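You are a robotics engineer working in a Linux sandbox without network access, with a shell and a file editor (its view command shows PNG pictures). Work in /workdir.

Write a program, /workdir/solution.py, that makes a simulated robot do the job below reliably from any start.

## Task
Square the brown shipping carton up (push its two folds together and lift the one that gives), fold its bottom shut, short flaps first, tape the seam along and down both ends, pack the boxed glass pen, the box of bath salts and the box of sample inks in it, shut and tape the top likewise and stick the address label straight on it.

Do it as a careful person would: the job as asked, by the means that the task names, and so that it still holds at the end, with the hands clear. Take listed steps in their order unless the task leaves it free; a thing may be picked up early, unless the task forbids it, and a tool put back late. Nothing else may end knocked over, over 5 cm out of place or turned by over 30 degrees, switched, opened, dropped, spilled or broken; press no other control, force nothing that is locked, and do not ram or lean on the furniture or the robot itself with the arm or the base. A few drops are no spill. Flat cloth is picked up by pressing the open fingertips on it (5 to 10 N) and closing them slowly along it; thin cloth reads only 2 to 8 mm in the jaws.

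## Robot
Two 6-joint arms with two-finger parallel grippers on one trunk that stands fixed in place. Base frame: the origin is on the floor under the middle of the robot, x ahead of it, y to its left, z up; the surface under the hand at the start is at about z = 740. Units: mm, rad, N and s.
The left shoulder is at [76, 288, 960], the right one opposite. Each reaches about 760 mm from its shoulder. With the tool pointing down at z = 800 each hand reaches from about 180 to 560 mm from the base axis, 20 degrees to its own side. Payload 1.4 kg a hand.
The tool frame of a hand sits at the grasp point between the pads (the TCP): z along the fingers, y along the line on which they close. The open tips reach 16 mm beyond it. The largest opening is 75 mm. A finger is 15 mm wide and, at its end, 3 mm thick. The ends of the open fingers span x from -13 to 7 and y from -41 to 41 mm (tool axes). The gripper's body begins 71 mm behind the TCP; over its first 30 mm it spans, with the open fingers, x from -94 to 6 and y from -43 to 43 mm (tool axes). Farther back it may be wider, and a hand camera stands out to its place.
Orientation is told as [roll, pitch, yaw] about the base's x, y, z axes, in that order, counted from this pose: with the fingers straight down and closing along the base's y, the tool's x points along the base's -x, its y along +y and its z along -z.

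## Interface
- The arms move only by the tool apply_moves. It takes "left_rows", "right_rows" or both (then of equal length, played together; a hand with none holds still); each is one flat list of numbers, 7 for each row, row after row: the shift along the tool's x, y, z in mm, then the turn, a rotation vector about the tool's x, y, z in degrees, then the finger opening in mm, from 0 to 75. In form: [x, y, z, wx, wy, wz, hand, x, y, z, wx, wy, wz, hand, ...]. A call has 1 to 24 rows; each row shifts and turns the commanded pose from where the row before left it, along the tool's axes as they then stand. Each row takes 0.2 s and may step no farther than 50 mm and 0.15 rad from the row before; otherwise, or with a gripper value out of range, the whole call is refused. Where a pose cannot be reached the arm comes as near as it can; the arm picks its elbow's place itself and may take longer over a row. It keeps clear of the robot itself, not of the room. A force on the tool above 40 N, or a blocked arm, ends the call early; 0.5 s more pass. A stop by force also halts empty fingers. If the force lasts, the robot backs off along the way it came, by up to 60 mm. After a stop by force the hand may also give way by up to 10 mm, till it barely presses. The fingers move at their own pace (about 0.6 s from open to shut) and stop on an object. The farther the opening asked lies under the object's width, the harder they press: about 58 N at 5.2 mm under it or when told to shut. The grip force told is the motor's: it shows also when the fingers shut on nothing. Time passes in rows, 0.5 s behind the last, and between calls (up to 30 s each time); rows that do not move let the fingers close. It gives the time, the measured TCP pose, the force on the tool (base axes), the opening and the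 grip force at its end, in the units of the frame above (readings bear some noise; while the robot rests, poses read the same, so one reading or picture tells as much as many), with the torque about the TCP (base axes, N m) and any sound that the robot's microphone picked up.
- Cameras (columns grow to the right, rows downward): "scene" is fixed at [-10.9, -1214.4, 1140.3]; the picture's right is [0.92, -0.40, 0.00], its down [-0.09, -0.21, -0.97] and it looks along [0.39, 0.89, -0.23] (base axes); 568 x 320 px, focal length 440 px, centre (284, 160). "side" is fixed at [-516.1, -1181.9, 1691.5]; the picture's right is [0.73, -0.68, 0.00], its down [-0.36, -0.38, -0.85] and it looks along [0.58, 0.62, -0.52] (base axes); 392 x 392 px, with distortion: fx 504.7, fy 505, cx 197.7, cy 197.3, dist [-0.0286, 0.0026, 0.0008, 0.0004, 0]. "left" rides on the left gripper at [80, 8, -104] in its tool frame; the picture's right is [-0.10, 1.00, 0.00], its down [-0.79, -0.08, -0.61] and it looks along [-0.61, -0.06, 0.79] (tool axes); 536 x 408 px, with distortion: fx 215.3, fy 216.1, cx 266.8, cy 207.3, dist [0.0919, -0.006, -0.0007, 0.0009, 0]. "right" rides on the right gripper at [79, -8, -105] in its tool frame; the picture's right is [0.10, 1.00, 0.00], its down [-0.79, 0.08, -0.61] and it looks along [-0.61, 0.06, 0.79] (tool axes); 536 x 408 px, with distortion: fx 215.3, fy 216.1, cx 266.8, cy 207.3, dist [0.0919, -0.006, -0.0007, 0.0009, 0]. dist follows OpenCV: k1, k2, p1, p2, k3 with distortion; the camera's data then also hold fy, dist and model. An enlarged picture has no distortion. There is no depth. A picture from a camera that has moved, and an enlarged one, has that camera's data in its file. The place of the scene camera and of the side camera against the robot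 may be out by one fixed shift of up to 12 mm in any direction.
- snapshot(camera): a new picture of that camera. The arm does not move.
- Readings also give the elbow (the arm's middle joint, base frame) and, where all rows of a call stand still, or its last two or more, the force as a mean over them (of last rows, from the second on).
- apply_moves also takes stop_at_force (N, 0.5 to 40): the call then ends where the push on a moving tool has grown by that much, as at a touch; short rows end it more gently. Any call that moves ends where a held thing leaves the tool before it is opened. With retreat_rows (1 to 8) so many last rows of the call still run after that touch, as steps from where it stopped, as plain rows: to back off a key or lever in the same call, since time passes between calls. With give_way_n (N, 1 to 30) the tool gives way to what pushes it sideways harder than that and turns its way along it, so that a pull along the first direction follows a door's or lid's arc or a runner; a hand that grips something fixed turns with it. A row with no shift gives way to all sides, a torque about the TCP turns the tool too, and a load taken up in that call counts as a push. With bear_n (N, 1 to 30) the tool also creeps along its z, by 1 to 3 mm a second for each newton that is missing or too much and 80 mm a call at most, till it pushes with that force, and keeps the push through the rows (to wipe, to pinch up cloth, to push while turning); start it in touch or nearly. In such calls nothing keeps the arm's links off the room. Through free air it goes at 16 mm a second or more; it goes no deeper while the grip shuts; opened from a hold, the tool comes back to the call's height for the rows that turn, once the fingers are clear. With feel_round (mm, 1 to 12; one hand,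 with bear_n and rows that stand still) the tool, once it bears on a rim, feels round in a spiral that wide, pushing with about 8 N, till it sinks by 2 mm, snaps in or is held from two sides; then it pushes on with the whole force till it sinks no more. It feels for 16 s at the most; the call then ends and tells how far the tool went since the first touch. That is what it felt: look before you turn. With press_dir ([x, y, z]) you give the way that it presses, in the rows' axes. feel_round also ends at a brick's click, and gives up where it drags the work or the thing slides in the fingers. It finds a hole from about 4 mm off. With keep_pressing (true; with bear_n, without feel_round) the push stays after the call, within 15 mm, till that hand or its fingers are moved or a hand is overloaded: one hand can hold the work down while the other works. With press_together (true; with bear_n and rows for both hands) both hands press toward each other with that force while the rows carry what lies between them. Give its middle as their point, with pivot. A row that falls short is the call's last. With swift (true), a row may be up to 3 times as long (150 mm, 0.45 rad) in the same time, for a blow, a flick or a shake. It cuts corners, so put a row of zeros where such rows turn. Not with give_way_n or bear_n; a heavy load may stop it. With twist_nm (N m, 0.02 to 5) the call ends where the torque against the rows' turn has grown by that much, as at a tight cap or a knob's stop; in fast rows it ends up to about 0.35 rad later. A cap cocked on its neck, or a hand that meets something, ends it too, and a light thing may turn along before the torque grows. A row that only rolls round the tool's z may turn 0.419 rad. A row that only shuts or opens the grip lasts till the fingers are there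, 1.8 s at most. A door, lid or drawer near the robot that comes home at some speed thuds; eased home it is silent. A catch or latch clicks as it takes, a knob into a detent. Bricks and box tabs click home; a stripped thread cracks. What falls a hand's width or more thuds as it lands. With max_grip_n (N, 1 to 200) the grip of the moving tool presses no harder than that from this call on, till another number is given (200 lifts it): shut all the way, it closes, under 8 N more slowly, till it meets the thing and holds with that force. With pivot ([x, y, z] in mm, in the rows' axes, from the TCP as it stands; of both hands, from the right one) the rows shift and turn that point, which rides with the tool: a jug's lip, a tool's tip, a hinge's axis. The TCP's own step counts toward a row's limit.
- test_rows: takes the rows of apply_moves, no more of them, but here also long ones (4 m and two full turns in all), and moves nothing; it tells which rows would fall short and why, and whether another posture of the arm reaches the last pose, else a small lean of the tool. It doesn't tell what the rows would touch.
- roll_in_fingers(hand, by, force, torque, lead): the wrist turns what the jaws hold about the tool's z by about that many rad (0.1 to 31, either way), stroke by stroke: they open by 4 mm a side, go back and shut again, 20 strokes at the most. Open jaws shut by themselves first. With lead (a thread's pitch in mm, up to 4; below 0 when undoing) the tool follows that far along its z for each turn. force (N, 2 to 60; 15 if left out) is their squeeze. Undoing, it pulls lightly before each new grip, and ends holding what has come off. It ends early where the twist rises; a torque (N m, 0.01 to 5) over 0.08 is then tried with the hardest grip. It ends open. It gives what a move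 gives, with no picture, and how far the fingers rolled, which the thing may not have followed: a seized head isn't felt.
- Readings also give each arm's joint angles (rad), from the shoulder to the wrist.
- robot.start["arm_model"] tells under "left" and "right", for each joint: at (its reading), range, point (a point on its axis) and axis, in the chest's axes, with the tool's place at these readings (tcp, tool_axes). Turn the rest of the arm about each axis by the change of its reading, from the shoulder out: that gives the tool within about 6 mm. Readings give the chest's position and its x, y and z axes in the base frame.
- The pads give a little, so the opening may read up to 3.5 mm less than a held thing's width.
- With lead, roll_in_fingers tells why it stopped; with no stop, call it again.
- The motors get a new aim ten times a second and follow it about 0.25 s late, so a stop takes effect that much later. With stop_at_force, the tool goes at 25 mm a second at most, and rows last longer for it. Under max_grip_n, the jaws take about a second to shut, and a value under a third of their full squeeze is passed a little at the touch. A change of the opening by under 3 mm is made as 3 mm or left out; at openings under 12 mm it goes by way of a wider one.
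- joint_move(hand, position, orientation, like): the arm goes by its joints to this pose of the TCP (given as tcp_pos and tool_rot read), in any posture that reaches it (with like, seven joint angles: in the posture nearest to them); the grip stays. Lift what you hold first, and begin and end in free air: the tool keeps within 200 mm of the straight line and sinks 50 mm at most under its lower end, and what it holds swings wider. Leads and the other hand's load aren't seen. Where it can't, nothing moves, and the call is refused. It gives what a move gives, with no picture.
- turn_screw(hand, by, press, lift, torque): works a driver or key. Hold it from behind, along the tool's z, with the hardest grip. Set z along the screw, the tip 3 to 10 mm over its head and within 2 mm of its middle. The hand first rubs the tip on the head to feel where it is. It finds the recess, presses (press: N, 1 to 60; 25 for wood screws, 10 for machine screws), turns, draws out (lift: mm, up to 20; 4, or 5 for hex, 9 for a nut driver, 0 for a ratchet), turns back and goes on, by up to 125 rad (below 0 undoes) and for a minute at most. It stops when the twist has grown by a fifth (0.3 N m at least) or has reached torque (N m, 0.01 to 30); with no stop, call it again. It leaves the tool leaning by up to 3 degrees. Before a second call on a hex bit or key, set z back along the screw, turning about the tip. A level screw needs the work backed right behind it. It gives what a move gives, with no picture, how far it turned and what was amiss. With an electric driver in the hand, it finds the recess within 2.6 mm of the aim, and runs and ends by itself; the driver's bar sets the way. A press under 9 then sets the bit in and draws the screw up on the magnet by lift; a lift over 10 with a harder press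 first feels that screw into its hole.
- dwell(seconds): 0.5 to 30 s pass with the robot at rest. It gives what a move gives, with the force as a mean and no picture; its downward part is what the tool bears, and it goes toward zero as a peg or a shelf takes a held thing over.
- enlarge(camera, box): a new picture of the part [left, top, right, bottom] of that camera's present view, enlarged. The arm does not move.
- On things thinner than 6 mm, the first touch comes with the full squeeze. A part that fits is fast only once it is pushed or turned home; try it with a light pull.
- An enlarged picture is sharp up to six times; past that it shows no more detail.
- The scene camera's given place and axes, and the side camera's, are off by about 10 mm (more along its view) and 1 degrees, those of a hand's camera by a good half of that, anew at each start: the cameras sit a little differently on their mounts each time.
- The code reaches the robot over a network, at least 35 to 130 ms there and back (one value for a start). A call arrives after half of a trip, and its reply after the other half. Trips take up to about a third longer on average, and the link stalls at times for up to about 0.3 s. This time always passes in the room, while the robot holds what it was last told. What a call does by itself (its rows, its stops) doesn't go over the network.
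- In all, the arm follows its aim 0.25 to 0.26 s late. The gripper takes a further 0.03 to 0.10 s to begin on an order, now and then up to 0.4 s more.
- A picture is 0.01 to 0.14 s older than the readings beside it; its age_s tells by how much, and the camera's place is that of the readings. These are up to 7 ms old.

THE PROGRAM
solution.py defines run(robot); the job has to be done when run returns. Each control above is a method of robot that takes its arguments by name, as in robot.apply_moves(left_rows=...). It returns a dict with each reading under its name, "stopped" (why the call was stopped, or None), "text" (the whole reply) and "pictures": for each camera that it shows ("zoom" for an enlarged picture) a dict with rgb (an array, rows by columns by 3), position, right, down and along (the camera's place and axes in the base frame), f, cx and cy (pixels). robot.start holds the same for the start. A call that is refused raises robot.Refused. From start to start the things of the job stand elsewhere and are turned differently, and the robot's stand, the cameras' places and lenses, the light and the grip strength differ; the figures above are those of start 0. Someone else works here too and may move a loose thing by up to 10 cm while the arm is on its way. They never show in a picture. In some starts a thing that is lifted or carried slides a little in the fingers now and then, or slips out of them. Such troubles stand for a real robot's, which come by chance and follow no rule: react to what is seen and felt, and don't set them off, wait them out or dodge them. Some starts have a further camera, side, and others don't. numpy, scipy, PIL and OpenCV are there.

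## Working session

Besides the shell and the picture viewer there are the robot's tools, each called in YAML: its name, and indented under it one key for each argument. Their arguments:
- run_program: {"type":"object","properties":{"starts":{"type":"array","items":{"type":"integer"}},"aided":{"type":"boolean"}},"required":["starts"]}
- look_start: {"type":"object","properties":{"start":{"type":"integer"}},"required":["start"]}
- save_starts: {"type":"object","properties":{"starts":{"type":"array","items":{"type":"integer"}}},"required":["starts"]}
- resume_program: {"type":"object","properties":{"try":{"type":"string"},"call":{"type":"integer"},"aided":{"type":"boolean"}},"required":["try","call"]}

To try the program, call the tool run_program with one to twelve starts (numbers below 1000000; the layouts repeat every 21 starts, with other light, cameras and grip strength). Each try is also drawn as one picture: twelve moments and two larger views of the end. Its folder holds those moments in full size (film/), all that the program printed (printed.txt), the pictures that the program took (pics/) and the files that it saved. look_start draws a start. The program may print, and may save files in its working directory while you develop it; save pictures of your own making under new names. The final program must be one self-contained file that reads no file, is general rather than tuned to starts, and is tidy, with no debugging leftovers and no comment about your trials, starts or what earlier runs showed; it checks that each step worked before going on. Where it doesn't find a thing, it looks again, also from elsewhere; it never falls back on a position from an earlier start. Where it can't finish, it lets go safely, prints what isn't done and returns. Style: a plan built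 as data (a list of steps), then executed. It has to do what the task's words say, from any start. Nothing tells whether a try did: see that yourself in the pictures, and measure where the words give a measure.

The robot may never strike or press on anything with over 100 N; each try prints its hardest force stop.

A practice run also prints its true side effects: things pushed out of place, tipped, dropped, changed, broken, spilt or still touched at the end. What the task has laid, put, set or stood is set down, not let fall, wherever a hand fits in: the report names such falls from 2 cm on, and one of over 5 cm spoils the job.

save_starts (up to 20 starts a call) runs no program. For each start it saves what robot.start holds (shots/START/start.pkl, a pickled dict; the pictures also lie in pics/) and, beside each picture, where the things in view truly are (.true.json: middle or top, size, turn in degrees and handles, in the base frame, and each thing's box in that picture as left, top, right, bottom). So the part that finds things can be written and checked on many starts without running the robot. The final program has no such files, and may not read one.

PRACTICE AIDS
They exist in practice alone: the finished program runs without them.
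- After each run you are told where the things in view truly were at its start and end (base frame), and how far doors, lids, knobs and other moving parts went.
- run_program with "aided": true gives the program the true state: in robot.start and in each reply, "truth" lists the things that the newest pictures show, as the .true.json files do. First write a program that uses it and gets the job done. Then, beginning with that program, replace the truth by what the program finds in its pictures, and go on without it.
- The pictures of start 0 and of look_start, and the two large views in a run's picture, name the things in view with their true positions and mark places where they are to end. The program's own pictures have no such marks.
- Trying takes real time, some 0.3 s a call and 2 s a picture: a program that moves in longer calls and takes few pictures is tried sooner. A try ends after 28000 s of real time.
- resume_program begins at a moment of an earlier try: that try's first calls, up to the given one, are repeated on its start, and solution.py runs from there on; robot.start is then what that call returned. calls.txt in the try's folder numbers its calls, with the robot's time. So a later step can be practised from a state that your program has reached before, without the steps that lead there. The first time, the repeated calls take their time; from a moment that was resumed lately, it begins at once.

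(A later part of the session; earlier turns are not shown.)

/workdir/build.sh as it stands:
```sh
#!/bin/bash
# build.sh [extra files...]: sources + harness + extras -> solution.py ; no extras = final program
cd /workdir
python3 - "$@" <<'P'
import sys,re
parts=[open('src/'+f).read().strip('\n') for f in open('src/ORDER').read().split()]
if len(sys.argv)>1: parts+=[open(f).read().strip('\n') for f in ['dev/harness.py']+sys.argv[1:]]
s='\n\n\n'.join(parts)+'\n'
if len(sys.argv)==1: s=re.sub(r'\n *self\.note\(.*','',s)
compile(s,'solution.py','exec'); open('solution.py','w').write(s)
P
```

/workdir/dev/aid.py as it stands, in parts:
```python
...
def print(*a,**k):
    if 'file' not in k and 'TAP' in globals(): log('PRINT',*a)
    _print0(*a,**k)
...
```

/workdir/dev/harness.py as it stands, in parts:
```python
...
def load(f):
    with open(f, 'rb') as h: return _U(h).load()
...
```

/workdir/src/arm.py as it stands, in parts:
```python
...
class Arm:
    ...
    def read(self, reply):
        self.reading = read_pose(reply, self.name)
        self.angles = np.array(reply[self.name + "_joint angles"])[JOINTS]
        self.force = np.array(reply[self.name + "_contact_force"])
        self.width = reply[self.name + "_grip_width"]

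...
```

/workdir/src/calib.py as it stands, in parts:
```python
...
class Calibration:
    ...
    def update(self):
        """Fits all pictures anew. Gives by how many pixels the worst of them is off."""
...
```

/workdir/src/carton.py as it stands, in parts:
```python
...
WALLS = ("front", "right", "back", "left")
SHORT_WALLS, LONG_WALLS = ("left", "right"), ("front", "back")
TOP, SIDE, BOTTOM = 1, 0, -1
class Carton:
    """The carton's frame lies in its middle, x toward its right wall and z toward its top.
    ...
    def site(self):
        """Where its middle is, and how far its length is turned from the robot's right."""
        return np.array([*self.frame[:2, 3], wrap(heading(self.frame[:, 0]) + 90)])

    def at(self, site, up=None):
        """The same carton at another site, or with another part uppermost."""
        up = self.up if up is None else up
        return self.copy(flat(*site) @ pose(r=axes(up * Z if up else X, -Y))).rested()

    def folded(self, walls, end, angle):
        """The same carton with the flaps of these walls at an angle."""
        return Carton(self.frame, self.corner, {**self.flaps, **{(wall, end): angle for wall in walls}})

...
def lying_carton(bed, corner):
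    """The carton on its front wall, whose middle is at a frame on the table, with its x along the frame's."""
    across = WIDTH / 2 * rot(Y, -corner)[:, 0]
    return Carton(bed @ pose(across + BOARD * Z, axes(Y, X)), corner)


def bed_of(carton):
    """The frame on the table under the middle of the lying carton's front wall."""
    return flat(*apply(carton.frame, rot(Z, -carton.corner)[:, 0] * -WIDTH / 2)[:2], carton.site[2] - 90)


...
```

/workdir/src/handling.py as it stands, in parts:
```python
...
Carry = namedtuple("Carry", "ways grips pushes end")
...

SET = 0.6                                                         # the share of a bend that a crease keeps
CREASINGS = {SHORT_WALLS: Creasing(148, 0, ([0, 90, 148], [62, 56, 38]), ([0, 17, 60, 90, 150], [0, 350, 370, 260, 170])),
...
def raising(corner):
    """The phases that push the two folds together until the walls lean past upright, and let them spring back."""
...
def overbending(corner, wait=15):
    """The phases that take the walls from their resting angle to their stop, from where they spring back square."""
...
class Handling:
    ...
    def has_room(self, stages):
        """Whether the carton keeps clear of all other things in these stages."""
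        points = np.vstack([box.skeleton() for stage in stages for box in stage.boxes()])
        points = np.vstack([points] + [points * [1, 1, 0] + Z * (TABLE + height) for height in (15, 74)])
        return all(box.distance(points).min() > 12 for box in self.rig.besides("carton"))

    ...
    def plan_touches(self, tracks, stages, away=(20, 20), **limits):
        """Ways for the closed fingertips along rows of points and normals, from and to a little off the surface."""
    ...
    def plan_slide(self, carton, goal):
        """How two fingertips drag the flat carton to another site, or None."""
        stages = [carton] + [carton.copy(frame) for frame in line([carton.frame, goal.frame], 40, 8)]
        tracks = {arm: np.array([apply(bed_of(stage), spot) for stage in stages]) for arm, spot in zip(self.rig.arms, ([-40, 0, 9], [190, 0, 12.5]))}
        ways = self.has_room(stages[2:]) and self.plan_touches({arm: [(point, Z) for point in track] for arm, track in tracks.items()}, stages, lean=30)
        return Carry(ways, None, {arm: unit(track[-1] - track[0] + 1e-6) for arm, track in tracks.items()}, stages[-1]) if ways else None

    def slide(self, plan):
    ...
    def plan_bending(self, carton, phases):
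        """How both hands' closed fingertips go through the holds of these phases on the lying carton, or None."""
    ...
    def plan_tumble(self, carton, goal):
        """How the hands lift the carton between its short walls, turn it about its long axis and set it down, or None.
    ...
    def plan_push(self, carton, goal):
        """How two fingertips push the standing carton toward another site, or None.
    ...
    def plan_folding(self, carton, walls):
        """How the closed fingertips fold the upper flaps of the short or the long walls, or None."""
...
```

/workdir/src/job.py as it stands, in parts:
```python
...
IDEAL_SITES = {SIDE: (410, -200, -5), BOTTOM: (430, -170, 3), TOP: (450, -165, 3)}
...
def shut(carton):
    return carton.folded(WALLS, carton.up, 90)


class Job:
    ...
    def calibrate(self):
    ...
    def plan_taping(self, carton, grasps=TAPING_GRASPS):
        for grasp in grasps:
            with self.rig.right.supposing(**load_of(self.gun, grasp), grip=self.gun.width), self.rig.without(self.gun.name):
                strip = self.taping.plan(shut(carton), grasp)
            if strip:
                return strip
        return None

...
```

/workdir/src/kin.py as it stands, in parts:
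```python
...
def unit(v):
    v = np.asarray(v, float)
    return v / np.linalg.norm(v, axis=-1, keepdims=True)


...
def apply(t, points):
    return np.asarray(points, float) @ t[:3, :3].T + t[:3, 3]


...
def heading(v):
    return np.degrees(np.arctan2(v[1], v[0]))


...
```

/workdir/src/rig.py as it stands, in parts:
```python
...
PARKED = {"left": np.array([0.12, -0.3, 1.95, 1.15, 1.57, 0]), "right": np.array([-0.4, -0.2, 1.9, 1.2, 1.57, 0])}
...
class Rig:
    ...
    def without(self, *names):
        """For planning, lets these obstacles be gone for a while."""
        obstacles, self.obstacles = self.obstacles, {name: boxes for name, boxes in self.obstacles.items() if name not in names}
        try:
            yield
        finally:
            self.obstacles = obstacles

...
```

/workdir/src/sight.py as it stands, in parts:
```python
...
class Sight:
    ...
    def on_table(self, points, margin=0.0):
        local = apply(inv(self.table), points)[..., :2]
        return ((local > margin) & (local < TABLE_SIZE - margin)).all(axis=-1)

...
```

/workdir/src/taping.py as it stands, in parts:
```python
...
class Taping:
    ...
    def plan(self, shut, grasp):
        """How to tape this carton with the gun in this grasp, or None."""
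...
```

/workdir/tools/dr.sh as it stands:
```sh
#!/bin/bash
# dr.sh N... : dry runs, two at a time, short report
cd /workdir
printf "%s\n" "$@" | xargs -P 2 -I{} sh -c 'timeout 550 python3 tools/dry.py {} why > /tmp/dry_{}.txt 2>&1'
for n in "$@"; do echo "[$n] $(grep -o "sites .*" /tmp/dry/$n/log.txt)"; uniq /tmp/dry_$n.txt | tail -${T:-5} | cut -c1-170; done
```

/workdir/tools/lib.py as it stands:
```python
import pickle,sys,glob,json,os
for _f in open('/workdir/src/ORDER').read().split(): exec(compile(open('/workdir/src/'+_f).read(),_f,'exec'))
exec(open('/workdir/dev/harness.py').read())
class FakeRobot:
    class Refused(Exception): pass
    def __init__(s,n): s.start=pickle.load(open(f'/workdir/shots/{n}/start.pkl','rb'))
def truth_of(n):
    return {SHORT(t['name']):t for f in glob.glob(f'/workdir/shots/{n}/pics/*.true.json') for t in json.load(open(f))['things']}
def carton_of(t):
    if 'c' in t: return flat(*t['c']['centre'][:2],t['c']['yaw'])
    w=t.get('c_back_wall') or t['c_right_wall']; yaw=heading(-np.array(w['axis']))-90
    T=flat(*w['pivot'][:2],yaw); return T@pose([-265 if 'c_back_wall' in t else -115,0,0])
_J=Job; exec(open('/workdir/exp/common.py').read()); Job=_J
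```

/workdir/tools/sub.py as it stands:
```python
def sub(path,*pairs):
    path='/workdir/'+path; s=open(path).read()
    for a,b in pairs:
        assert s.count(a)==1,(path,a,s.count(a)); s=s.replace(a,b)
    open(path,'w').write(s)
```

```bash
cd /workdir && cat tools/sites.py && cat src/things.py && cat src/label.py src/taping.py
```

```text
"""which check fails at which site: python3 tools/sites.py LAYOUT UP(1,-1,0) [yaw]"""
import os; os.environ['OMP_NUM_THREADS']=os.environ['OPENBLAS_NUM_THREADS']='1'
exec(open('/workdir/tools/lib.py').read())
import time
N,up=int(sys.argv[1]),int(sys.argv[2]); yaw=float(sys.argv[3]) if len(sys.argv)>3 else IDEAL_SITES[up][2]
job=load(max(f for f in glob.glob('/workdir/runs/*/ck_*_s3.pkl') if int(f.split('_start')[1].split('/')[0])%21==N))['job']; hands=job.hands; rig=job.rig
for a in rig.arms: a.goal=PARKED[a.name]; a.calibrate(a.errors)
print(N,'label',job.label.frame[:2,3].round(),round(heading(job.label.frame[:,0])),'table',job.sight.table[:2,3].round(),'board',rig.obstacles['room'][0].frame[:2,3].round(),'J4',[a.errors[3].round(1) for a in rig.arms])
empty=Carton(np.eye(4)); job.sites.update({k:np.array(v,float) for k,v in IDEAL_SITES.items()}); T={}
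def why(c):
    turned=c.at([*c.site[:2],TAPING_YAW])
    tests=[('t',lambda:job.sight.on_table(c.frame[:3,3],90 if c.up else 70))]
    if c.up==SIDE: tests+=[('r',lambda:hands.has_room([lying_carton(bed_of(c),k) for k in (2,45,90,136)])),('b',lambda:hands.plan_bending(c,raising(2)+overbending(66))),('u',lambda:hands.plan_tumble(c,c.at(job.sites[BOTTOM],BOTTOM)))]
    else: tests+=[('r',lambda:hands.has_room([c,turned,c.at(c.site,SIDE)])),('u',lambda:hands.plan_tumble(c.at(c.site,SIDE),c)),('p',lambda:hands.plan_push(c,turned)),('s',lambda:hands.plan_folding(c,SHORT_WALLS)),('l',lambda:hands.plan_folding(turned.folded(SHORT_WALLS,c.up,90),LONG_WALLS)),('g',lambda:job.plan_taping(turned)),('a',lambda:c.up==BOTTOM or job.labelling.plan(shut(turned),job.label.frame))]
    for k,f in tests:
        t0=time.time(); ok=f(); T[k]=T.get(k,0)+time.time()-t0
        if not ok: return k
    return '#'
with rig.without(job.gun.name,*job.goods):
    ys=range(-80,-261,-30); print('x\\y',*ys)
    for x in range(510,329,-30): print(x,' '.join(why((empty.folded(WALLS,BOTTOM,90) if up==TOP else empty).at([x,y,yaw],up)) for y in ys))
print({k:round(v) for k,v in T.items()})
# ----------------------------------------------------------------------------------------------------------------------
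# Loose things
# ----------------------------------------------------------------------------------------------------------------------


class Thing:
    """A loose thing. Its frame lies in its middle, with x along it and z up as it lies on the table.

    Its grasp is the pose of the tool that holds it, in its frame."""

    yaws = np.arange(0, 180, 15)

    def __init__(self, name, colour, parts, weight, width, squeeze):
        self.name, self.colour, self.parts = name, colour, np.array(parts, float)
        self.weight, self.width, self.squeeze = weight, width, squeeze
        self.size = self.parts[:, 1].max(axis=0) - self.parts[:, 0].min(axis=0)
        self.frame = self.grasp = self.home = None

    def boxes(self, frame):
        return [Box(frame, low, high) for low, high in self.parts]

    def marks(self, frame):
        """The parts that have its colour."""
        return self.boxes(frame)

    def shades(self, frame):
        """Other parts of it, which may hide those."""
        return []

    def balls(self):
        return np.vstack([box.balls(24) for box in self.boxes(np.eye(4))])

    def span(self, frames, way):
        """For frames of it, how far it stretches along a direction."""
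        return np.abs(way @ frames[:, :3, :3]) @ self.size

    def lying(self, x, y, yaw):
        return flat(x, y, yaw, TABLE - self.parts[:, 0, 2].min())


def boxed(name, colour, size, weight):
    return Thing(name, colour, [[np.multiply(size, -0.5), np.multiply(size, 0.5)]], weight, size[1], 15)


class Gun(Thing):
    """The tape gun as it lies on its side: x points to its nose, y to its roll."""

    yaws = np.arange(0, 360, 15)

    def __init__(self):
        parts = [[[-153, -29, -16], [-15, -5, 16]], [[-12, -42, -29], [90, 58, 29]], [[90, -60, -29], [152, -18, 29]]]
        super().__init__("tape gun", "red", parts, 5.6, 22, 200)

    def marks(self, frame):
        return disc(frame @ pose([38, 7.5, 0]), 35.5, 22.5, 23.5, 8) + [Box(frame, [-153, -28, -14], [-22, -6.5, 14])]

    def shades(self, frame):
        return disc(frame @ pose([38, 7.5, 0]), 54, -26, 21, 4)

    def balls(self):
        roll = [[39 + 33 * np.cos(a), 8 + 33 * np.sin(a), z, 22] for a in np.arange(8) * np.pi / 4 for z in (-10, 10)]
        nose = [[x, y, z, 15] for x, y in ((140, -48), (115, -28), (130, -25)) for z in (-16, 16)]
        return np.array(roll + nose + [[x, -17, 0, 17] for x in range(-138, -10, 20)], float)


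def disc(frame, radius, low, high, count):
    """Boxes that together make a round slab."""
    half = radius * np.tan(np.pi / 2 / count)
    return [Box(nudged(frame, [0, 0, 180 * k / count]), [-radius, -half, low], [radius, half, high]) for k in range(count)]


class Label(Thing):
    """The label on its feeder, with x pointing away from the end that juts out."""

    yaws = np.arange(-48, 49, 12)

    def __init__(self):
        super().__init__("label", "white", [[[-35, -60, -75], [85, 60, 0]], [[-58, -39, -3], [0, 39, 1]]], 0, 0, 200)

    def marks(self, frame):
        return [Box(frame, [-57, -38, -0.2], [57, 38, 0.2])]


def gun_grasp(toward_nose, lean):
    """A grasp of the gun's handle from above, with the hand's camera toward its nose or away from it."""
    if toward_nose:
        return pose([-34, -17, -8], rot(Y, lean) @ axes(-Z, X))
    return pose([-42, -17, -7], rot(Y, -lean) @ DOWN)


def box_grasp(thing, flipped=False, lean=0.0, roll=0.0, off_centre=0.0):
    """A grasp across a box from above, with the hand's camera toward its x or, flipped, away from it."""
    turned = rot(Z, 180 * flipped)
    return pose(turned @ [off_centre, 0, thing.size[2] / 2 - 5 - abs(lean) / 6], turned @ rot(X, roll) @ rot(Y, lean) @ axes(-Z, X))
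# ----------------------------------------------------------------------------------------------------------------------
# The label
# ----------------------------------------------------------------------------------------------------------------------

LABEL_LENGTH, PINCHED = 114.0, 14.0
LABEL_SPOT = pose([-8, -18, 0])                                   # in the frame of the seam
Pinch = namedtuple("Pinch", "swing side")
PINCHES = [Pinch(swing, side) for swing in (-15, 0, -28, 15, -40, 28) for side in (-1, 1)]
Sticking = namedtuple("Sticking", "take lay pin dab")


def pinching(label, pinch, pitch, raised=0.0):
    """The tool's pose with the label's near end between the fingertips, raised about its far end by so many degrees."""
    tip = LABEL_LENGTH / 2 * X - (LABEL_LENGTH - PINCHED) * rot(Y, raised)[:, 0]
    return label @ pose(tip, rot(Y, pitch) @ rot(Z, pinch.swing) @ axes(X, pinch.side * Y)) @ pose(-TIP)


class Labelling:
    """The left hand takes the label and lays it on the carton, the right one pins it, and the left one dabs it down."""

    def __init__(self, rig, hands):
        self.rig, self.hands = rig, hands

    def plan_taking(self, label, pinch):
        ways = [[at @ pose(-35 * Z), at, pinching(label, pinch, pitch, 25), shifted(at, 70 * Z - 20 * label[:3, 0])]
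                for pitch in (0, 10, 20, 30) for at in [pinching(label, pinch, pitch)]]
        return self.rig.choose(self.rig.left, ways, np.array([0, 1, 3, 12]), grip=14, room=2, ignore=("label", "arm"))

    def plan_dabbing(self, carton, spot):
        turns, links, leans = paired_turns([0, 180], np.arange(-56, 57, 8))
        faces = np.array([spot @ pose([x, 0, above], axes(-Y, X)) for x, above in ((50, 20), (50, 0), (-50, 0))])
        return self.rig.plan(self.rig.left, faces[:, None] @ touching(0 * Y, Y, turns), ((np.abs(leans) - 30) / 25) ** 2,
                             links, grip=56, ignore=("carton", "arm"), touched=[carton.boxes()] * 3)

    def plan(self, carton, label):
        """The ways of both hands for sticking this label on the carton, or None."""
        rig, walls, spot, best = self.rig, carton.boxes(), seam_of(carton) @ LABEL_SPOT, None
        points = apply(spot, [[44, 0, 25], [44, 0, 0], [5, 0, 0], [5, 0, 25]])
        dab = self.plan_dabbing(carton, spot)
        for pinch in PINCHES if dab else ():
            take = self.plan_taking(label, pinch)
            ways = [[shifted(pinching(spot, pinch, pitch, 50), 25 * Z)] + [pinching(spot, pinch, pitch, raised) for raised in (45, 30, 17, 6)]
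                    + [pinching(spot, pinch, pitch, 6) @ pose(-40 * Z)] for pitch in (28, 34, 40)]
            lay = take and rig.choose(rig.left, ways, np.array([0, 1, 4]), grip=8, ignore=("carton", "arm"), touched=[walls] * 6, room=2)
            with rig.left.supposing(grip=8):
                pin = lay and rig.plan(rig.right, **fingertip_layers(points, np.tile(Z, (4, 1)), 55, flat_side=1), grip=0, thrust=-5 * Z,
                                       links=np.eye(len(ANY_TURN), dtype=bool), ignore=("carton",), touched=[walls] * 4, others=lay.qs[[4] * 4])
            cost = pin and take.cost + lay.cost + pin.cost + abs(pinch.swing) / 8
            if pin and (best is None or cost < best[0]):
                best = cost, Sticking(take, lay, pin, dab)

    def take(self, way):
        rig, left = self.rig, self.rig.left
        self.hands.go_to({left: way}, {left: 14})
        rig.straight({left: way.poses[1]}, step=8)
        rig.settle(left, within=1.2)
        rig.fingers({left: 0})
        rig.straight({left: way.poses[2:]}, step=8)
        self.note("label taken")

    def press(self, arm, at, force):
        """Comes down on a place from just above it, and presses."""
        self.rig.straight({arm: [shifted(at, 10 * Z), at, at]}, {arm: np.outer([0, 0, -force], Z)}, rows=2)

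    def lift(self, arm):
        self.rig.straight({arm: [arm.target, shifted(arm.target, 10 * Z)]}, rows=2)

    def lay(self, lay, pin):
        rig, (left, right) = self.rig, self.rig.arms
        with left.supposing(held=np.array([[0, 0, z, 42] for z in (45, 80)])):
            self.hands.go_to({left: lay})
        rig.straight({left: lay.poses[1]}, step=8)
        rig.settle(left, within=1.2)
        rig.straight({left: lay.poses[2:5]}, step=6)
        self.note("laid")
        self.hands.go_to({right: pin})
        self.press(right, pin.poses[1], 5)
        self.lift(right)
        self.press(right, pin.poses[2], 5)
        self.note("pinned")
        rig.fingers({left: 8})
        rig.straight({left: lay.poses[5]}, step=4)
        self.lift(right)
        rig.straight({right: pin.poses[3]})
        rig.park(right)

    def dab(self, way):
        """Presses the label on with the left fingertips, place by place."""
        left = self.rig.left
        for opening in (16, 56):
            self.hands.go_to({left: way}, {left: opening})
            for share in np.linspace(0, 1, 6):
                self.press(left, blend(way.poses[1], way.poses[2], share), 7)
                self.lift(left)
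            self.note("dabbed")
# ----------------------------------------------------------------------------------------------------------------------
# Taping a seam
# ----------------------------------------------------------------------------------------------------------------------

ROLLER, ROLLER_RADIUS = np.array([142, -49.5, 0]), 12.0
WALL_REACH, TAIL = LENGTH / 2 + BOARD + ROLLER_RADIUS, 44.0
Strip = namedtuple("Strip", "seam grasp start hold brace slopes")


def gun_at(seam, along_it, above, slope):
    """The gun's frame with its roller's axle at a place by the seam and its handle raised by a slope in degrees."""
    turned = seam[:3, :3] @ axes(-Y, X) @ rot(Z, -slope)
    return pose(apply(seam, [along_it, 0, above]) - turned @ ROLLER, turned)


def blade_reach(slope):
    """Where along the seam the roller is when the gun leans on the left wall with its blade."""
    return -LENGTH / 2 - BOARD - max(ROLLER_RADIUS, 25.5 * np.sin(np.radians(slope)) - 10 * np.cos(np.radians(slope)))


STATIONS = [(WALL_REACH + 30, -TAIL), (WALL_REACH, -TAIL), (WALL_REACH, 0), (100, 12), (50, 12),
            (0, 12), (-50, 12), (-100, 12), (-WALL_REACH, 0), (-WALL_REACH, -TAIL), (blade_reach(50), -TAIL)]


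class Taping:
    """The right hand draws the gun up the right wall, along the seam and down the left wall; the left holds the carton."""

    def __init__(self, rig, hands):
        self.rig, self.hands = rig, hands

    def plan(self, shut, grasp):
        """How to tape this carton with the gun in this grasp, or None."""
        rig, seam = self.rig, seam_of(shut)
        scene = dict(ignore=("carton", "table"), touched=[shut.boxes()] * 5)
        slopes = np.arange(0, 91, 10)
        layers = [[gun_at(seam, *station, slope) @ grasp for slope in slopes] for station in STATIONS]
        costs, best = np.zeros((len(STATIONS), len(slopes))), None
        costs[:3, :-1] = costs[3, :-3] = costs[10, slopes != 50] = np.inf
        for finish in slopes[2:5]:
            costs[7:10] = np.where(slopes == finish, 0, np.inf)
            gun = rig.plan(rig.right, layers, costs, np.abs(slopes[:, None] - slopes) <= 30, ignore=("carton", "arm"), grip=22)
            if gun is None:
                continue
            for spot in ([-40, 0, 0], [-50, 30, 0], [-50, 62, 0]):
                points = apply(seam, spot) + np.outer([25, 0, 0, 0, 0], Z)
                brace = rig.plan(rig.left, **fingertip_layers(points, np.tile(Z, (5, 1)), 52, flat_side=1), **scene,
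                                 links=np.eye(len(ANY_TURN), dtype=bool), others=gun.qs[[7, 7, 8, 9, 10]], grip=0, thrust=-15 * Z)
                if brace and (best is None or gun.cost + brace.cost + spot[1] / 10 < best[0]):
                    best = gun.cost + brace.cost + spot[1] / 10, gun, brace
        if best is None:
            return None
        _, gun, brace = best
        turns, links, leans = paired_turns([0, 180], np.arange(-56, 57, 8))
        faces = np.array([seam @ pose([-55, 0, above], axes(-Y, X)) for above in (60, 30, 0, 0)])
        hold = rig.plan(rig.left, faces[:, None] @ touching(0 * Y, Y, turns), ((np.abs(leans) - 40) / 25) ** 2, links, **scene,
                        others=gun.qs[[0, 0, 2, 4]], grip=75, thrust=-15 * Z)
        return hold and Strip(seam, grasp, gun.qs[0], hold, brace, slopes[gun.picks])

    def roll(self, seam, grasp, keys, **options):
        """Takes the roller through places, each with the gun's slope and its push along the seam and upward.

        Gives where the roller has got to, by the seam."""
        arm, at = self.rig.right, apply(inv(grasp), ROLLER)
        self.rig.straight({arm: [gun_at(seam, *key[:3]) @ grasp for key in keys]},
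                          {arm: [seam[:3, :3] @ [key[3], 0, key[4]] for key in keys]}, at=at, **{"step": 8, **options})
        self.note("roller", keys[-1], apply(inv(seam) @ arm.tool, at))
        return apply(inv(seam) @ arm.tool, at)

    def stick(self, roll, along_it, above, slope):
        """Presses the roller on a wall until tape is heard to come off the roll. Gives the push that it took."""
        for push in -np.sign(along_it) * np.array([5, 6.5, 8]):
            self.rig.heard = ""
            roll([(along_it, above, slope, push, 0), (along_it, above - 8 * np.sign(push), slope, push, 0)], rows=4)
            if "rip" in self.rig.heard:
                return push
        raise Trouble("the tape does not stick")

    def tape(self, strip, shut):
        rig, (seam, grasp, _, hold, brace, slopes) = self.rig, strip
        left, right, lengthwise = rig.left, rig.right, seam[:3, 0]
        roll = partial(self.roll, seam, grasp)
        self.hands.expect(shut, bent=[(wall, shut.up) for wall in LONG_WALLS])
        self.hands.go_to({left: hold}, {left: 75})
        rig.straight({left: [hold.poses[1], blend(hold.poses[1], hold.poses[2], 0.5), hold.poses[2]]}, {left: np.outer([-2, -8, -14], Z)}, rows=4)
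        self.hands.place_carton(shut)
        rig.fingers({left: 44})

        roll([(WALL_REACH + 8, -TAIL - 8, 90, 0, 0)])
        rig.settle(right, at=apply(inv(grasp), ROLLER))
        rig.straight({left: hold.poses[2]}, {left: -15 * Z + 2.5 * lengthwise}, rows=2)
        roll([(WALL_REACH, -TAIL - 8, 90, 0, 0)], rows=3)
        push = self.stick(roll, WALL_REACH, -TAIL - 8, 90)
        roll([(WALL_REACH, -10, 90, push, 0)], step=5)
        for above in (-4, 0, 4, 8, 12):
            if roll([(WALL_REACH, above, 90, push, 0)], rows=2)[0] < WALL_REACH - 11:
                break
        on_top = [(*station, slope, 0, -6) for station, slope in zip(STATIONS[3:8], slopes[3:8])]
        roll(on_top[:2], rows=4)
        rig.straight({left: hold.poses[[2, 0]]}, rows=3)
        rig.park(left)
        roll(on_top[2:])

        slope = slopes[9]
        self.hands.go_to({left: brace})
        rig.straight({left: brace.poses[[1, 1]]}, {left: [0 * Z, -15 * Z - 2 * lengthwise]}, rows=4)
        self.note("braced")
        for along_it in (-110, -116, -121, -126, -131, -136):
            if roll([(along_it, 12, slope, 0, -4.5)], rows=2)[2] < 2:
                break
        push = self.stick(roll, -WALL_REACH, -8, slope)
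        roll([(-WALL_REACH, -TAIL - 4, slope, push, 0)], step=5)
        rig.heard = ""
        for slope in (46, 52, 58):
            roll([(blade_reach(slope), -TAIL - 4, slope, 3, 0)], degrees=3)
            if "snap" in rig.heard:
                break
        roll([(blade_reach(slope) - 8, -TAIL - 4, slope, 0, 0)], rows=3)
        rig.straight({left: brace.poses[[1, 0]]}, rows=3)
        rig.park(left)
        for off in (40, 80, 130):
            if "snap" not in rig.heard:
                roll([(-WALL_REACH - off, -TAIL - 4, 72, 0, 0)], degrees=4)
        rig.straight({right: shifted(right.target, 70 * Z - 25 * lengthwise)})
```

```bash
cd /workdir && cat src/sight.py && cat src/carrying.py src/packing.py
```

```text
# ----------------------------------------------------------------------------------------------------------------------
# Finding things in pictures
# ----------------------------------------------------------------------------------------------------------------------

TABLE_SIZE = np.array([700.0, 1300])
AREAS = [("left", (250, 550), (-50, 420)), ("left", (450, 780), (-120, 380)), ("right", (250, 600), (-780, -420)),
         ("right", (450, 800), (-780, -250)), ("right", (250, 700), (-450, 0))]


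def steps_across(picture, image, frames, length):
    """For each frame, by how much an image of the table grows across a line along the frame's y, summed along that line."""
    points = frames[:, None] @ np.array([[side, y, 0, 1] for side in (-7, 7) for y in np.linspace(0, length, 60)])[..., None]
    points = points[..., :3, 0].reshape(len(frames), 2, -1, 3)
    steps = np.diff(sample(cv2.blur(image, (3, 3)), picture.pixels(points)), axis=1)[:, 0]
    return (np.clip(steps, -0.1, 0.1) * picture.shows(points).all(axis=1)).sum(axis=1)


def find_table(pictures, nearest):
    """The frame at the near right corner of the table, on which something lies at this distance ahead."""
    fronts = np.array([flat(x, -250, yaw) @ pose(-650 * Y) for x in np.arange(120, nearest + 25, 4) for yaw in np.arange(-4, 4.1, 0.8)])
    front = fronts[sum(steps_across(picture, picture.like("grey") / 4, fronts, 1200) for picture in pictures).argmax()]
    corners = np.array([front @ pose(Y * y) for y in np.arange(-160, 161, 5)])
    sides = sum(np.abs(steps_across(picture, channel, corners @ flat(0, y, -90, 0), 600)) for picture in pictures
                for channel in np.moveaxis(np.log(picture.colour), -1, 0) for y in (0, TABLE_SIZE[1]))
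    return corners[sides.argmax()]


def board_face(frame):
    return [Box(frame @ pose(r=rot(Y, 28)), [0, -210, 0], [3, 210, 300])]


def find_board(pictures, table):
    """The frame in the middle of the foot of the board with the instructions, or None."""
    frames = [nudged(table, [450, TABLE_SIZE[1] / 2, yaw]) for yaw in (-6, 0, 6)]
    frame = sweep(pictures[::2], "white", board_face, frames, 180, 15)
    fit = fit_outline(pictures, "white", lambda x: board_face(nudged(frame, x)), [15, 15, 5], searches=(12, 6, 3))
    return nudged(frame, fit.x) if fit.share > 0.5 and fit.count > 100 else None


def room_boxes(table, board):
    """The board with its stand, and the wall beyond the table's left edge."""
    return [Box(board @ pose(r=rot(Y, 28)), [-6, -218, -20], [40, 218, 310]), Box(board, [90, -218, 0], [300, 218, 200]),
            Box(table, [-600, TABLE_SIZE[1] + 70, -700], [900, 1700, 1300])]


def best_views(pictures, points, count=2):
    """The pictures that show most of these points from nearest."""
    def worth(picture):
        return picture.shows(points).mean() ** 2 / np.linalg.norm(points.mean(axis=0) - picture.frame[:3, 3])
    return [picture for picture in sorted(pictures, key=worth, reverse=True)[:count] if worth(picture) > 0]


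def refined(thing, pictures, frame, others=()):
    """Where a thing lies that is expected within 15 mm of a frame, or None."""
    pictures = best_views(pictures, np.vstack([box.corners() for box in thing.marks(frame)[-2:]]))
    if not pictures:
        return None
    frame = sweep(pictures, thing.colour, thing.marks, [nudged(frame, [0, 0, yaw]) for yaw in (0, -5, 5, -10, 10)], 12, 4)
    fit = fit_outline(pictures, thing.colour, lambda x: thing.marks(nudged(frame, x)), [15, 15, 10], [*others, *thing.shades(frame)])
    return nudged(frame, fit.x) if fit.share > 0.72 and fit.count > 20 and fit.spread.max() < 2.5 else None


def found_near(thing, pictures, frame, reach, others=()):
    """Where a thing lies that may be turned in any way, within so many mm of a frame, or None."""
    views = best_views(pictures, frame[:3, 3] + SIGNS * [reach, reach, 0], 3)
    frame = sweep(views, thing.colour, thing.marks, [nudged(frame, [0, 0, yaw]) for yaw in thing.yaws], reach, 10)
    return refined(thing, pictures, frame, others)


def patches(picture, colour, height, others):
    """The patches of a colour that may be things with their tops at this height, as their numbers of pixels and their middles."""
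    mask = (picture.like(colour) > (0.85 if colour == "white" else 0.6)) & ~picture.hidden
    _, _, stats, middles = cv2.connectedComponentsWithStats(mask.astype(np.uint8))
    counts, middles, eye = stats[:, cv2.CC_STAT_AREA], picture.on_plane(np.nan_to_num(middles), height), picture.frame[:3, 3]
    areas = counts * (((middles - eye) @ picture.frame[:3, 2]) / picture.focal[0]) ** 2
    good = (counts > 50) & (areas > 700) & (areas < 22000) & np.all([box.entry(eye, middles - eye) > 1.3 for box in others], axis=0)
    return list(zip(counts[good], middles[good]))


def varied(carton, x):
    """The carton shifted on the table, turned, sheared and with its flaps bent, by the numbers in x."""
    result = carton.copy(corner=carton.corner + x[3]).at(carton.site + x[:3])
    result.flaps = {flap: angle + by for (flap, angle), by in zip(carton.flaps.items(), x[4:])}
    return result


def fit_carton(pictures, carton, others):
    """Lays the carton's outline on pictures. Gives the carton and the fit."""
    loose = 4.0 if carton.corner > 8 else 0.1
    spread = [15, 15, 6, 2 * loose, *(loose if angle < 70 else 0.1 for angle in carton.flaps.values())]
    fit = fit_outline(pictures, "card", lambda x: varied(carton, x).boxes(), spread, others)
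    return varied(carton, fit.x), fit


def flap_angle(pictures, carton, flap):
    """The angle at which the free edges of a flap lie best on edges in the pictures."""
    angles, half = np.arange(-20, 111, 1.5), (WIDTH if flap[0] in SHORT_WALLS else LENGTH) / 2 - 3
    rim = np.array([[x, 0, FLAP] for x in np.linspace(6 - half, half - 6, 14)])
    others, scores = [box for name, box in carton.panels().items() if name != flap], np.zeros(len(angles))
    points = np.array([apply(carton.flap(*flap, angle), rim + np.multiply.outer([-4, 3], Z)[:, None]) for angle in angles])
    for picture in pictures:
        eye = picture.frame[:3, 3]
        shown = picture.shows(points).all(axis=1) & ~np.any([box.entry(eye, points[:, 0] - eye) < 0.98 for box in others], axis=0)
        steps = np.diff(sample(picture.brightness, picture.pixels(points)), axis=1)[:, 0]
        scores += np.abs((np.clip(steps, -0.2, 0.2) * shown).sum(axis=1))
    return angles[gaussian_filter1d(scores, 1).argmax()]


class Sight:
    """Finds the things on the table, and the carton, with the hands' cameras."""

    def __init__(self, rig):
        self.rig, self.table = rig, None

    def on_table(self, points, margin=0.0):
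        local = apply(inv(self.table), points)[..., :2]
        return ((local > margin) & (local < TABLE_SIZE - margin)).all(axis=-1)

    def place(self, thing, frame):
        thing.frame = frame
        self.rig.obstacles[thing.name] = thing.boxes(frame)

    def scan(self, hand, xs, ys):
        """A picture of a part of the table."""
        points = np.array([[x, y, TABLE + 20] for x in np.linspace(*xs, 4) for y in np.linspace(*ys, 4)])
        return self.rig.watch(getattr(self.rig, hand), points, (280, 480), (45, 90))

    def spot(self, thing, pictures):
        """Searches pictures for a thing anywhere on the table. Gives its frame, or None."""
        found = [patch for picture in pictures for patch in patches(picture, thing.colour, TABLE + thing.size[2], self.rig.obstacles["room"])]
        tried = []
        for _, near in sorted(found, key=lambda patch: -patch[0]):
            if len(tried) < 5 and self.on_table(near, -30) and all(np.linalg.norm(near - place) > 50 for place in tried):
                tried.append(near)
                frame = found_near(thing, pictures, thing.lying(*near[:2], 0), max(0.35 * thing.size[0], 50), self.rig.besides(thing.name, "unseen"))
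                if frame is not None:
                    return frame
        return None

    def search(self, thing, pictures=()):
        """Finds a thing in these pictures or else in new ones, first of the place where it was."""
        areas = AREAS * 2
        if thing.frame is not None:
            x, y = thing.frame[:2, 3]
            areas = [("left" if y > -100 else "right", (x - 130, x + 130), (y - 130, y + 130))] * 2 + AREAS
        frame = self.spot(thing, pictures)
        if frame is None:
            frame = first((self.spot(thing, [self.scan(*area)]) for area in areas), f"the {thing.name} is not found")
        self.place(thing, frame)

    def relook(self, arm, thing):
        """Looks at a thing from where the hand is. Tells whether it lies where it was thought to."""
        before, pictures = thing.frame, [self.rig.look(arm)]
        frame = refined(thing, pictures, before, self.rig.besides(thing.name, "unseen"))
        if frame is None:
            self.search(thing, pictures)
        else:
            self.place(thing, frame)
        distance, angle = gap(before, thing.frame)
        return frame is not None and distance < 7 and angle < 5

    def grasp_of(self, arm, thing):
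        """How the hand holds a thing now: it may have slid in the fingers."""
        picture = self.rig.look(arm)
        frames = [picture.tool @ pose(r=rot(Y, angle)) @ inv(thing.grasp) for angle in (0, -6, 6, -12, 12, -20, 20)]
        frame = sweep([picture], thing.colour, thing.marks, frames, 21, 3, picture.tool[:3, [0, 2]].T)
        held = inv(picture.tool) @ frame

        def slid(x):
            return picture.tool @ twist(x) @ held
        fit = fit_outline([picture], thing.colour, lambda x: thing.marks(slid(x)), [4, 1, 4, 1, 3, 1], thing.shades(frame))
        return inv(twist(fit.x) @ held) if fit.share > 0.7 and fit.count > 12 else thing.grasp

    def carton_in(self, pictures, guesses):
        """The carton as these pictures show it, or None. It is taken to be much like one of the guesses."""
        others, best = self.rig.besides("carton"), (0.7, None)
        for reach, step, yaws in ((20, 5, range(-6, 7, 3)), (140, 14, range(-42, 43, 7))):
            for guess in guesses:
                frames = [guess.at(guess.site + [0, 0, yaw]).frame for yaw in yaws]
                frame = sweep(pictures, "card", lambda frame: guess.copy(frame).boxes(), frames, reach, step)
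                carton, fit = fit_carton(pictures, guess.copy(frame), others)
                if fit.count > 60 and fit.share > best[0]:
                    best = fit.share, carton
                if best[0] > 0.88:
                    break
            if best[1]:
                return best[1]
        return None

    def measure(self, guesses, flaps=()):
        """Finds the carton, and the angles of these flaps, in a picture of each hand's camera."""
        for farther in (0, 50, 110):
            pictures = [self.rig.watch(arm, guesses[0].corners(), (290 + farther, 400 + farther), (40, 75)) for arm in self.rig.arms]
            carton = self.carton_in(pictures, guesses)
            if carton:
                carton.flaps.update({flap: flap_angle(pictures, carton, flap) for flap in flaps})
                return carton
        raise Trouble("the carton is not found")

    def taped(self, carton):
        """Whether tape runs along the whole seam and down both ends."""
        seam, seen = seam_of(carton), []
        for arm in self.rig.arms:
            end = -arm.side * (LENGTH / 2 + BOARD)
            stations = np.array([[x, 0, 0] for x in np.linspace(0, 0.92 * end, 6)] + [[end, 0, -z] for z in (10, 18, 26)])
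            points = apply(seam, stations + np.multiply.outer([-12, 12, -40, 40], Y)[:, None])
            bearing = heading(seam[:3, 0] * end)
            picture = self.rig.watch(arm, points.reshape(-1, 3), (190, 330), (25, 60), (bearing - 55, bearing + 55))
            strength = sample(np.linalg.norm(picture.tint, axis=2), picture.pixels(points))
            seen.append((strength[:2].mean(axis=0) > strength[2:].min(axis=0) + 0.1)[picture.shows(points).all(axis=0)])
        return np.concatenate(seen).mean() > 0.9

    def inside(self, arm, thing, carton):
        """Whether a thing shows through the carton's opening."""
        picture, mouth = self.rig.look(arm), seam_of(carton)
        v, u = np.nonzero((picture.like(thing.colour) > 0.5) & ~picture.hidden)
        if len(u) < 150:
            return False
        places = apply(inv(mouth), picture.on_plane(np.column_stack([u, v]), thing.frame[2, 3] + thing.size[2] / 2))
        return (np.abs(places[:, :2]) < [LENGTH / 2, WIDTH / 2]).all(axis=1).sum() > 150
# ----------------------------------------------------------------------------------------------------------------------
# Taking things and setting them down
# ----------------------------------------------------------------------------------------------------------------------

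HOVER = 60 * Z


def load_of(thing, grasp):
    return dict(held=moved(inv(grasp), thing.balls()), weight=thing.weight, middle=inv(grasp)[:3, 3])


class Carrying:
    """Takes things and sets them down."""

    def __init__(self, rig, sight):
        self.rig, self.sight, self.loads = rig, sight, {}

    def rate(self, arm, thing, frames, grasps, spare=16):
        """For each frame of the thing and each grasp, how awkward it is to take it there or to set it down."""
        tools = np.reshape(frames, (-1, 1, 4, 4)) @ np.reshape(grasps, (-1, 4, 4))
        costs = np.zeros(tools.shape[:2])
        for above in (0 * Z, HOVER):
            qs, slack = arm.chain.inverse(pose(above) @ tools)
            free = np.full(len(qs), -1.0)
            if (slack > 0).any():
                free[slack > 0] = self.rig.clearance(arm, qs[slack > 0], (thing.name, "table", "arm"), min(thing.width + spare, 75))
            costs += np.where(free > 2, 60 * np.maximum(0.3 - slack, 0) ** 2 + 0.01 * np.maximum(25 - free, 0) ** 2, np.inf).reshape(costs.shape)
        return costs

    def plan_move(self, arm, thing, grasps, grasp_costs, spots, spot_costs):
        """The best grasp with which to take the thing to one of these spots, and that spot; or None."""
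        here = self.rate(arm, thing, thing.frame, grasps)[0] + grasp_costs
        usable = np.argsort(here)[:min(np.isfinite(here).sum(), 16)]
        balls, spots = thing.balls(), np.array(spots)
        centres = balls[:, :3] @ spots[:, :3, :3].transpose(0, 2, 1) + spots[:, None, :3, 3]
        room = np.min([(box.distance(centres) - balls[:, 3]).min(axis=1) for box in self.rig.besides(thing.name) + TRUNK], axis=0)
        good = (room > 10) & self.sight.on_table(spots[:, :3, 3], 50) & (self.sight.on_table(centres, 5).mean(axis=1) > 0.75)
        spot_costs = np.where(good, spot_costs + 0.005 * np.maximum(45 - room, 0) ** 2, np.inf)
        free = np.argsort(spot_costs)[:min(np.isfinite(spot_costs).sum(), 600)]
        if not len(usable) or not len(free):
            return None
        costs = self.rate(arm, thing, spots[free], np.array(grasps)[usable]) + here[usable] + spot_costs[free, None]
        spot, grasp = np.unravel_index(costs.argmin(), costs.shape)
        return (grasps[usable[grasp]], spots[free[spot]]) if np.isfinite(costs.min()) else None

    def hover(self, arm, thing, grasp):
        """Takes the open hand over the thing, and follows it till two looks agree on where it lies."""
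        rig = self.rig
        for _ in range(5):
            spare = first((spare if np.isfinite(self.rate(arm, thing, thing.frame, grasp, spare)) else None for spare in (34, 24, 16)),
                          f"the {thing.name} no longer lies as the grasp needs it")
            rig.fingers({arm: min(thing.width + spare, 75)})
            rig.travel(arm, pose(HOVER) @ thing.frame @ grasp)
            rig.settle(arm)
            if self.sight.relook(arm, thing):
                return
        raise Trouble(f"the {thing.name} does not stay where it is seen")

    def take(self, arm, thing, grasp):
        rig = self.rig
        rig.park(rig.other(arm))
        self.hover(arm, thing, grasp)
        at, opening = thing.frame @ grasp, arm.grip
        thing.home = thing.frame if thing.home is None else thing.home
        rig.straight({arm: [shifted(at, 0.7 * HOVER), shifted(at, 12 * Z)]}, step=15)
        if rig.settle(arm):
            rig.straight({arm: at}, rows=2)
            rig.settle(arm, within=1.5)
            rig.fingers({arm: 0}, max_grip_n=thing.squeeze)
            rig.fingers({arm: 0})
        if arm.grip or abs(arm.width + 1 - thing.width) > 5:
            rig.fingers({arm: opening}, max_grip_n=200)
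            rig.straight({arm: shifted(at, HOVER)})
            self.sight.relook(arm, thing)
            raise Trouble(f"the hand has missed the {thing.name}")
        self.hold(arm, thing, inv(thing.frame) @ arm.tool)
        rig.straight({arm: shifted(at, HOVER)}, step=12)

    def hold(self, arm, thing, grasp):
        self.loads[arm], thing.grasp = thing, grasp
        self.rig.obstacles.pop(thing.name, None)
        vars(arm).update(load_of(thing, grasp))

    def regard(self, arm):
        """Looks how the hand holds its load now."""
        self.hold(arm, self.loads[arm], self.sight.grasp_of(arm, self.loads[arm]))

    def let_go(self, arm, spare):
        arm.unload()
        arm.relax()
        self.rig.fingers({arm: min(self.loads.pop(arm).width + spare, 75)}, max_grip_n=200)

    def set_down(self, arm, frame):
        rig, thing = self.rig, self.loads[arm]
        rig.travel(arm, pose(HOVER) @ frame @ thing.grasp)
        self.regard(arm)
        at = frame @ thing.grasp
        rig.straight({arm: [shifted(at, 0.8 * HOVER), shifted(at, 8 * Z)]}, step=15)
        rig.settle(arm)
        rig.straight({arm: at}, {arm: -(thing.weight + 1) * Z}, rows=4, at=arm.middle)
        self.let_go(arm, 20)
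        self.sight.place(thing, frame)
        rig.straight({arm: shifted(at, HOVER)}, step=15)
        self.sight.relook(arm, thing)

    def move(self, arm, thing, *choices):
        """Takes a thing to one of many spots, and tells whether it can. The choices are the arguments of plan_move."""
        plan = self.plan_move(arm, thing, *choices)
        if plan:
            self.take(arm, thing, plan[0])
            self.set_down(arm, plan[1])
        return bool(plan)

    def put_back(self, arm):
        """Sets down what the hand holds where it took it, or finds it if it has slipped out."""
        thing = self.loads[arm]
        if arm.width > 10:
            self.set_down(arm, thing.frame)
        else:
            self.let_go(arm, 75)
            thing.frame = thing.lying(*arm.tool[:2, 3], 0)
            self.sight.search(thing)
# ----------------------------------------------------------------------------------------------------------------------
# Packing
# ----------------------------------------------------------------------------------------------------------------------

Seat = namedtuple("Seat", "across above turned lean off_centre")
SEATS = {"pen": Seat(48, 0, 0, 20, -4), "bath salts": Seat(-15, 0, 0, 0, -4), "inks": Seat(-15, 40, 90, 0, 13)}
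Descent = namedtuple("Descent", "way end")


def floor_of(carton):
    """The frame on the upright carton's floor, with x along it to the robot's right."""
    return seam_of(carton) @ pose(-Z * (HEIGHT - BOARD))


def packing_grasps(thing):
    return [box_grasp(thing, flipped, off_centre=SEATS[thing.name].off_centre) for flipped in (False, True)]


class Packing:
    """The right hand lowers the goods into the carton."""

    def __init__(self, rig, carrying):
        self.rig, self.carrying = rig, carrying

    def plan(self, carton, thing, grasp):
        """How the hand takes a thing down between the open flaps to its seat, or None.

        A leaning box is set on its near edge, and settles when it is let go."""
        arm, seat, floor, best = self.rig.right, SEATS[thing.name], floor_of(carton), None
        walls = [box for name, box in carton.panels().items() if name[-1] != BOTTOM]
        places, leans = np.mgrid[-45:46:7.5, -10:36:5].reshape(2, -1)
        heights = np.linspace(235, seat.above + 110, 5)
        for flip in (0, 180):
            end = pose([0, seat.across, seat.above + thing.size[2] / 2], rot(Z, seat.turned + flip))
            leaning = turn([0, seat.across - thing.size[1] / 2, seat.above], X, seat.lean) @ end @ grasp
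            layers = [poses_of(np.column_stack([np.full(len(places), leaning[0, 3]), places, np.full(len(places), height)]),
                               spun(X, np.radians(leans - seat.lean)) @ leaning[:3, :3]) for height in heights]
            layers += [np.tile(shifted(leaning, above * (Z - Y * np.tan(np.radians(seat.lean)))), (len(places), 1, 1)) for above in (44, 0)]
            with arm.supposing(**load_of(thing, grasp)):
                way = self.rig.plan(arm, floor @ np.array(layers), touched=[walls] * len(layers), grip=thing.width + 6, room=-8,
                                    ignore=("carton", "table", "arm", *SEATS))
            if way and (best is None or way.cost < best.way.cost):
                best = Descent(way, floor @ end)
        return best

    def lower(self, carton, thing):
        rig, arm, no_way = self.rig, self.rig.right, f"the hand finds no way into the carton with the {thing.name}"
        rig.travel(arm, first([self.plan(carton, thing, thing.grasp)], no_way).way.qs[0])
        self.carrying.regard(arm)
        way, end = first([self.plan(carton, thing, thing.grasp)], no_way)
        rig.travel(arm, way.qs[0])
        rig.settle(arm)
        rig.straight({arm: [*way.poses[1:-1], blend(way.poses[-2], way.poses[-1], 0.8)]}, step=12, degrees=3)
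        self.note("lowered")
        if not rig.settle(arm):
            rig.straight({arm: way.poses[-2::-1]}, step=15, degrees=4)
            raise Trouble(f"something is in the way of the {thing.name}")
        rig.straight({arm: way.poses[-1]}, {arm: -(thing.weight + 0.5) * Z}, rows=3, at=arm.middle)
        self.carrying.let_go(arm, 10)
        thing.frame = end
        rig.straight({arm: way.poses[-2::-1]}, step=15, degrees=4)
```

```bash
cd /workdir && python3 - <<'E'
exec(open('/workdir/tools/sub.py').read())
sub('src/handling.py',
('''        tracks = {arm: np.array([apply(bed_of(stage), spot) for stage in stages]) for arm, spot in zip(self.rig.arms, ([-40, 0, 9], [190, 0, 12.5]))}
        ways = self.has_room(stages[2:]) and self.plan_touches({arm: [(point, Z) for point in track] for arm, track in tracks.items()}, stages, lean=30)
        return Carry(ways, None, {arm: unit(track[-1] - track[0] + 1e-6) for arm, track in tracks.items()}, stages[-1]) if ways else None
''','''        for lean, *spots in DRAGS if self.has_room(stages[2:]) else ():
            tracks = {arm: np.array([apply(bed_of(stage), spot) for stage in stages]) for arm, spot in zip(self.rig.arms, spots)}
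            ways = self.plan_touches({arm: [(point, Z) for point in track] for arm, track in tracks.items()}, stages, lean=lean)
            if ways:
                return Carry(ways, None, {arm: unit(track[-1] - track[0] + 1e-6) for arm, track in tracks.items()}, stages[-1])
        return None
'''),
('''SET = 0.6  ''','''DRAGS = [(lean, [x, y, 9], [190, -y, 12.5]) for lean in (30, 42) for x, y in ((-40, 0), (-80, 0), (-80, -40), (-80, 40))]
SET = 0.6  '''))
E
cat > tools/sites.py <<'E'
"""which check fails at which site: python3 tools/sites.py LAYOUT UP(1,-1,0) [slant]"""
import os; os.environ['OMP_NUM_THREADS']=os.environ['OPENBLAS_NUM_THREADS']='1'
exec(open('/workdir/tools/lib.py').read())
import time
N,up=int(sys.argv[1]),int(sys.argv[2]); slant=float(sys.argv[3]) if len(sys.argv)>3 else 40; yaw=IDEAL_SITES[up][2]
job=load(max(f for f in glob.glob('/workdir/runs/*/ck_*_s3.pkl') if int(f.split('_start')[1].split('/')[0])%21==N))['job']; hands=job.hands; rig=job.rig
for a in rig.arms: a.goal=PARKED[a.name]; a.calibrate(a.errors)
print(N,'label',job.label.frame[:2,3].round(),round(heading(job.label.frame[:,0])),'table',job.sight.table[:2,3].round(),'board',rig.obstacles['room'][0].frame[:2,3].round(),'J4',[a.errors[3].round(1) for a in rig.arms])
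empty=Carton(np.eye(4)); job.sites.update({k:np.array(v,float) for k,v in IDEAL_SITES.items()}); T={}
def why(c):
    turned=c.at([*c.site[:2],slant]); out=''
    tests=[('t',lambda:job.sight.on_table(c.frame[:3,3],90 if c.up else 70))]
    if c.up==SIDE: tests+=[('r',lambda:hands.has_room([lying_carton(bed_of(c),k) for k in (2,45,90,136)])),('b',lambda:hands.plan_bending(c,raising(2)+overbending(66))),('u',lambda:hands.plan_tumble(c,c.at(job.sites[BOTTOM],BOTTOM)))]
    else: tests+=[('r',lambda:hands.has_room([c,turned,c.at(c.site,SIDE)])),('u',lambda:hands.plan_tumble(c.at(c.site,SIDE),c)),('p',lambda:hands.plan_push(c,turned)),('s',lambda:hands.plan_folding(c,SHORT_WALLS)),('l',lambda:hands.plan_folding(turned.folded(SHORT_WALLS,c.up,90),LONG_WALLS)),('g',lambda:job.plan_taping(turned)),('a',lambda:c.up==BOTTOM or job.labelling.plan(shut(turned),job.label.frame))]
    for k,f in tests:
        t0=time.time(); ok=f(); T[k]=T.get(k,0)+time.time()-t0
        if not ok: out+=k
        if not ok and k in 'tr': break
    return (out or '#').ljust(5)
with rig.without(job.gun.name,*job.goods):
    ys=range(-140,-291,-30); print('x\\y',*[str(y).ljust(5) for y in ys])
    for x in range(450,329,-20): print(x,' '.join(why((empty.folded(WALLS,BOTTOM,90) if up==TOP else empty).at([x,y,yaw],up)) for y in ys))
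print({k:round(v) for k,v in T.items()})
E
./build.sh dev/aid.py; (timeout 500 python3 tools/sites.py 2 1 33 > /tmp/s2.txt 2>&1 &) ; STOP=6 T=3 tools/dr.sh 1; sleep 5; cat /tmp/s2.txt
```

```text
[1] sites {1: [435, -165, 3], -1: [430, -170, 3], 0: [410, -200, -5]} {1: 40, -1: 40}
stopped after step 6
1 dry: robot s 115 cpu s 18
```

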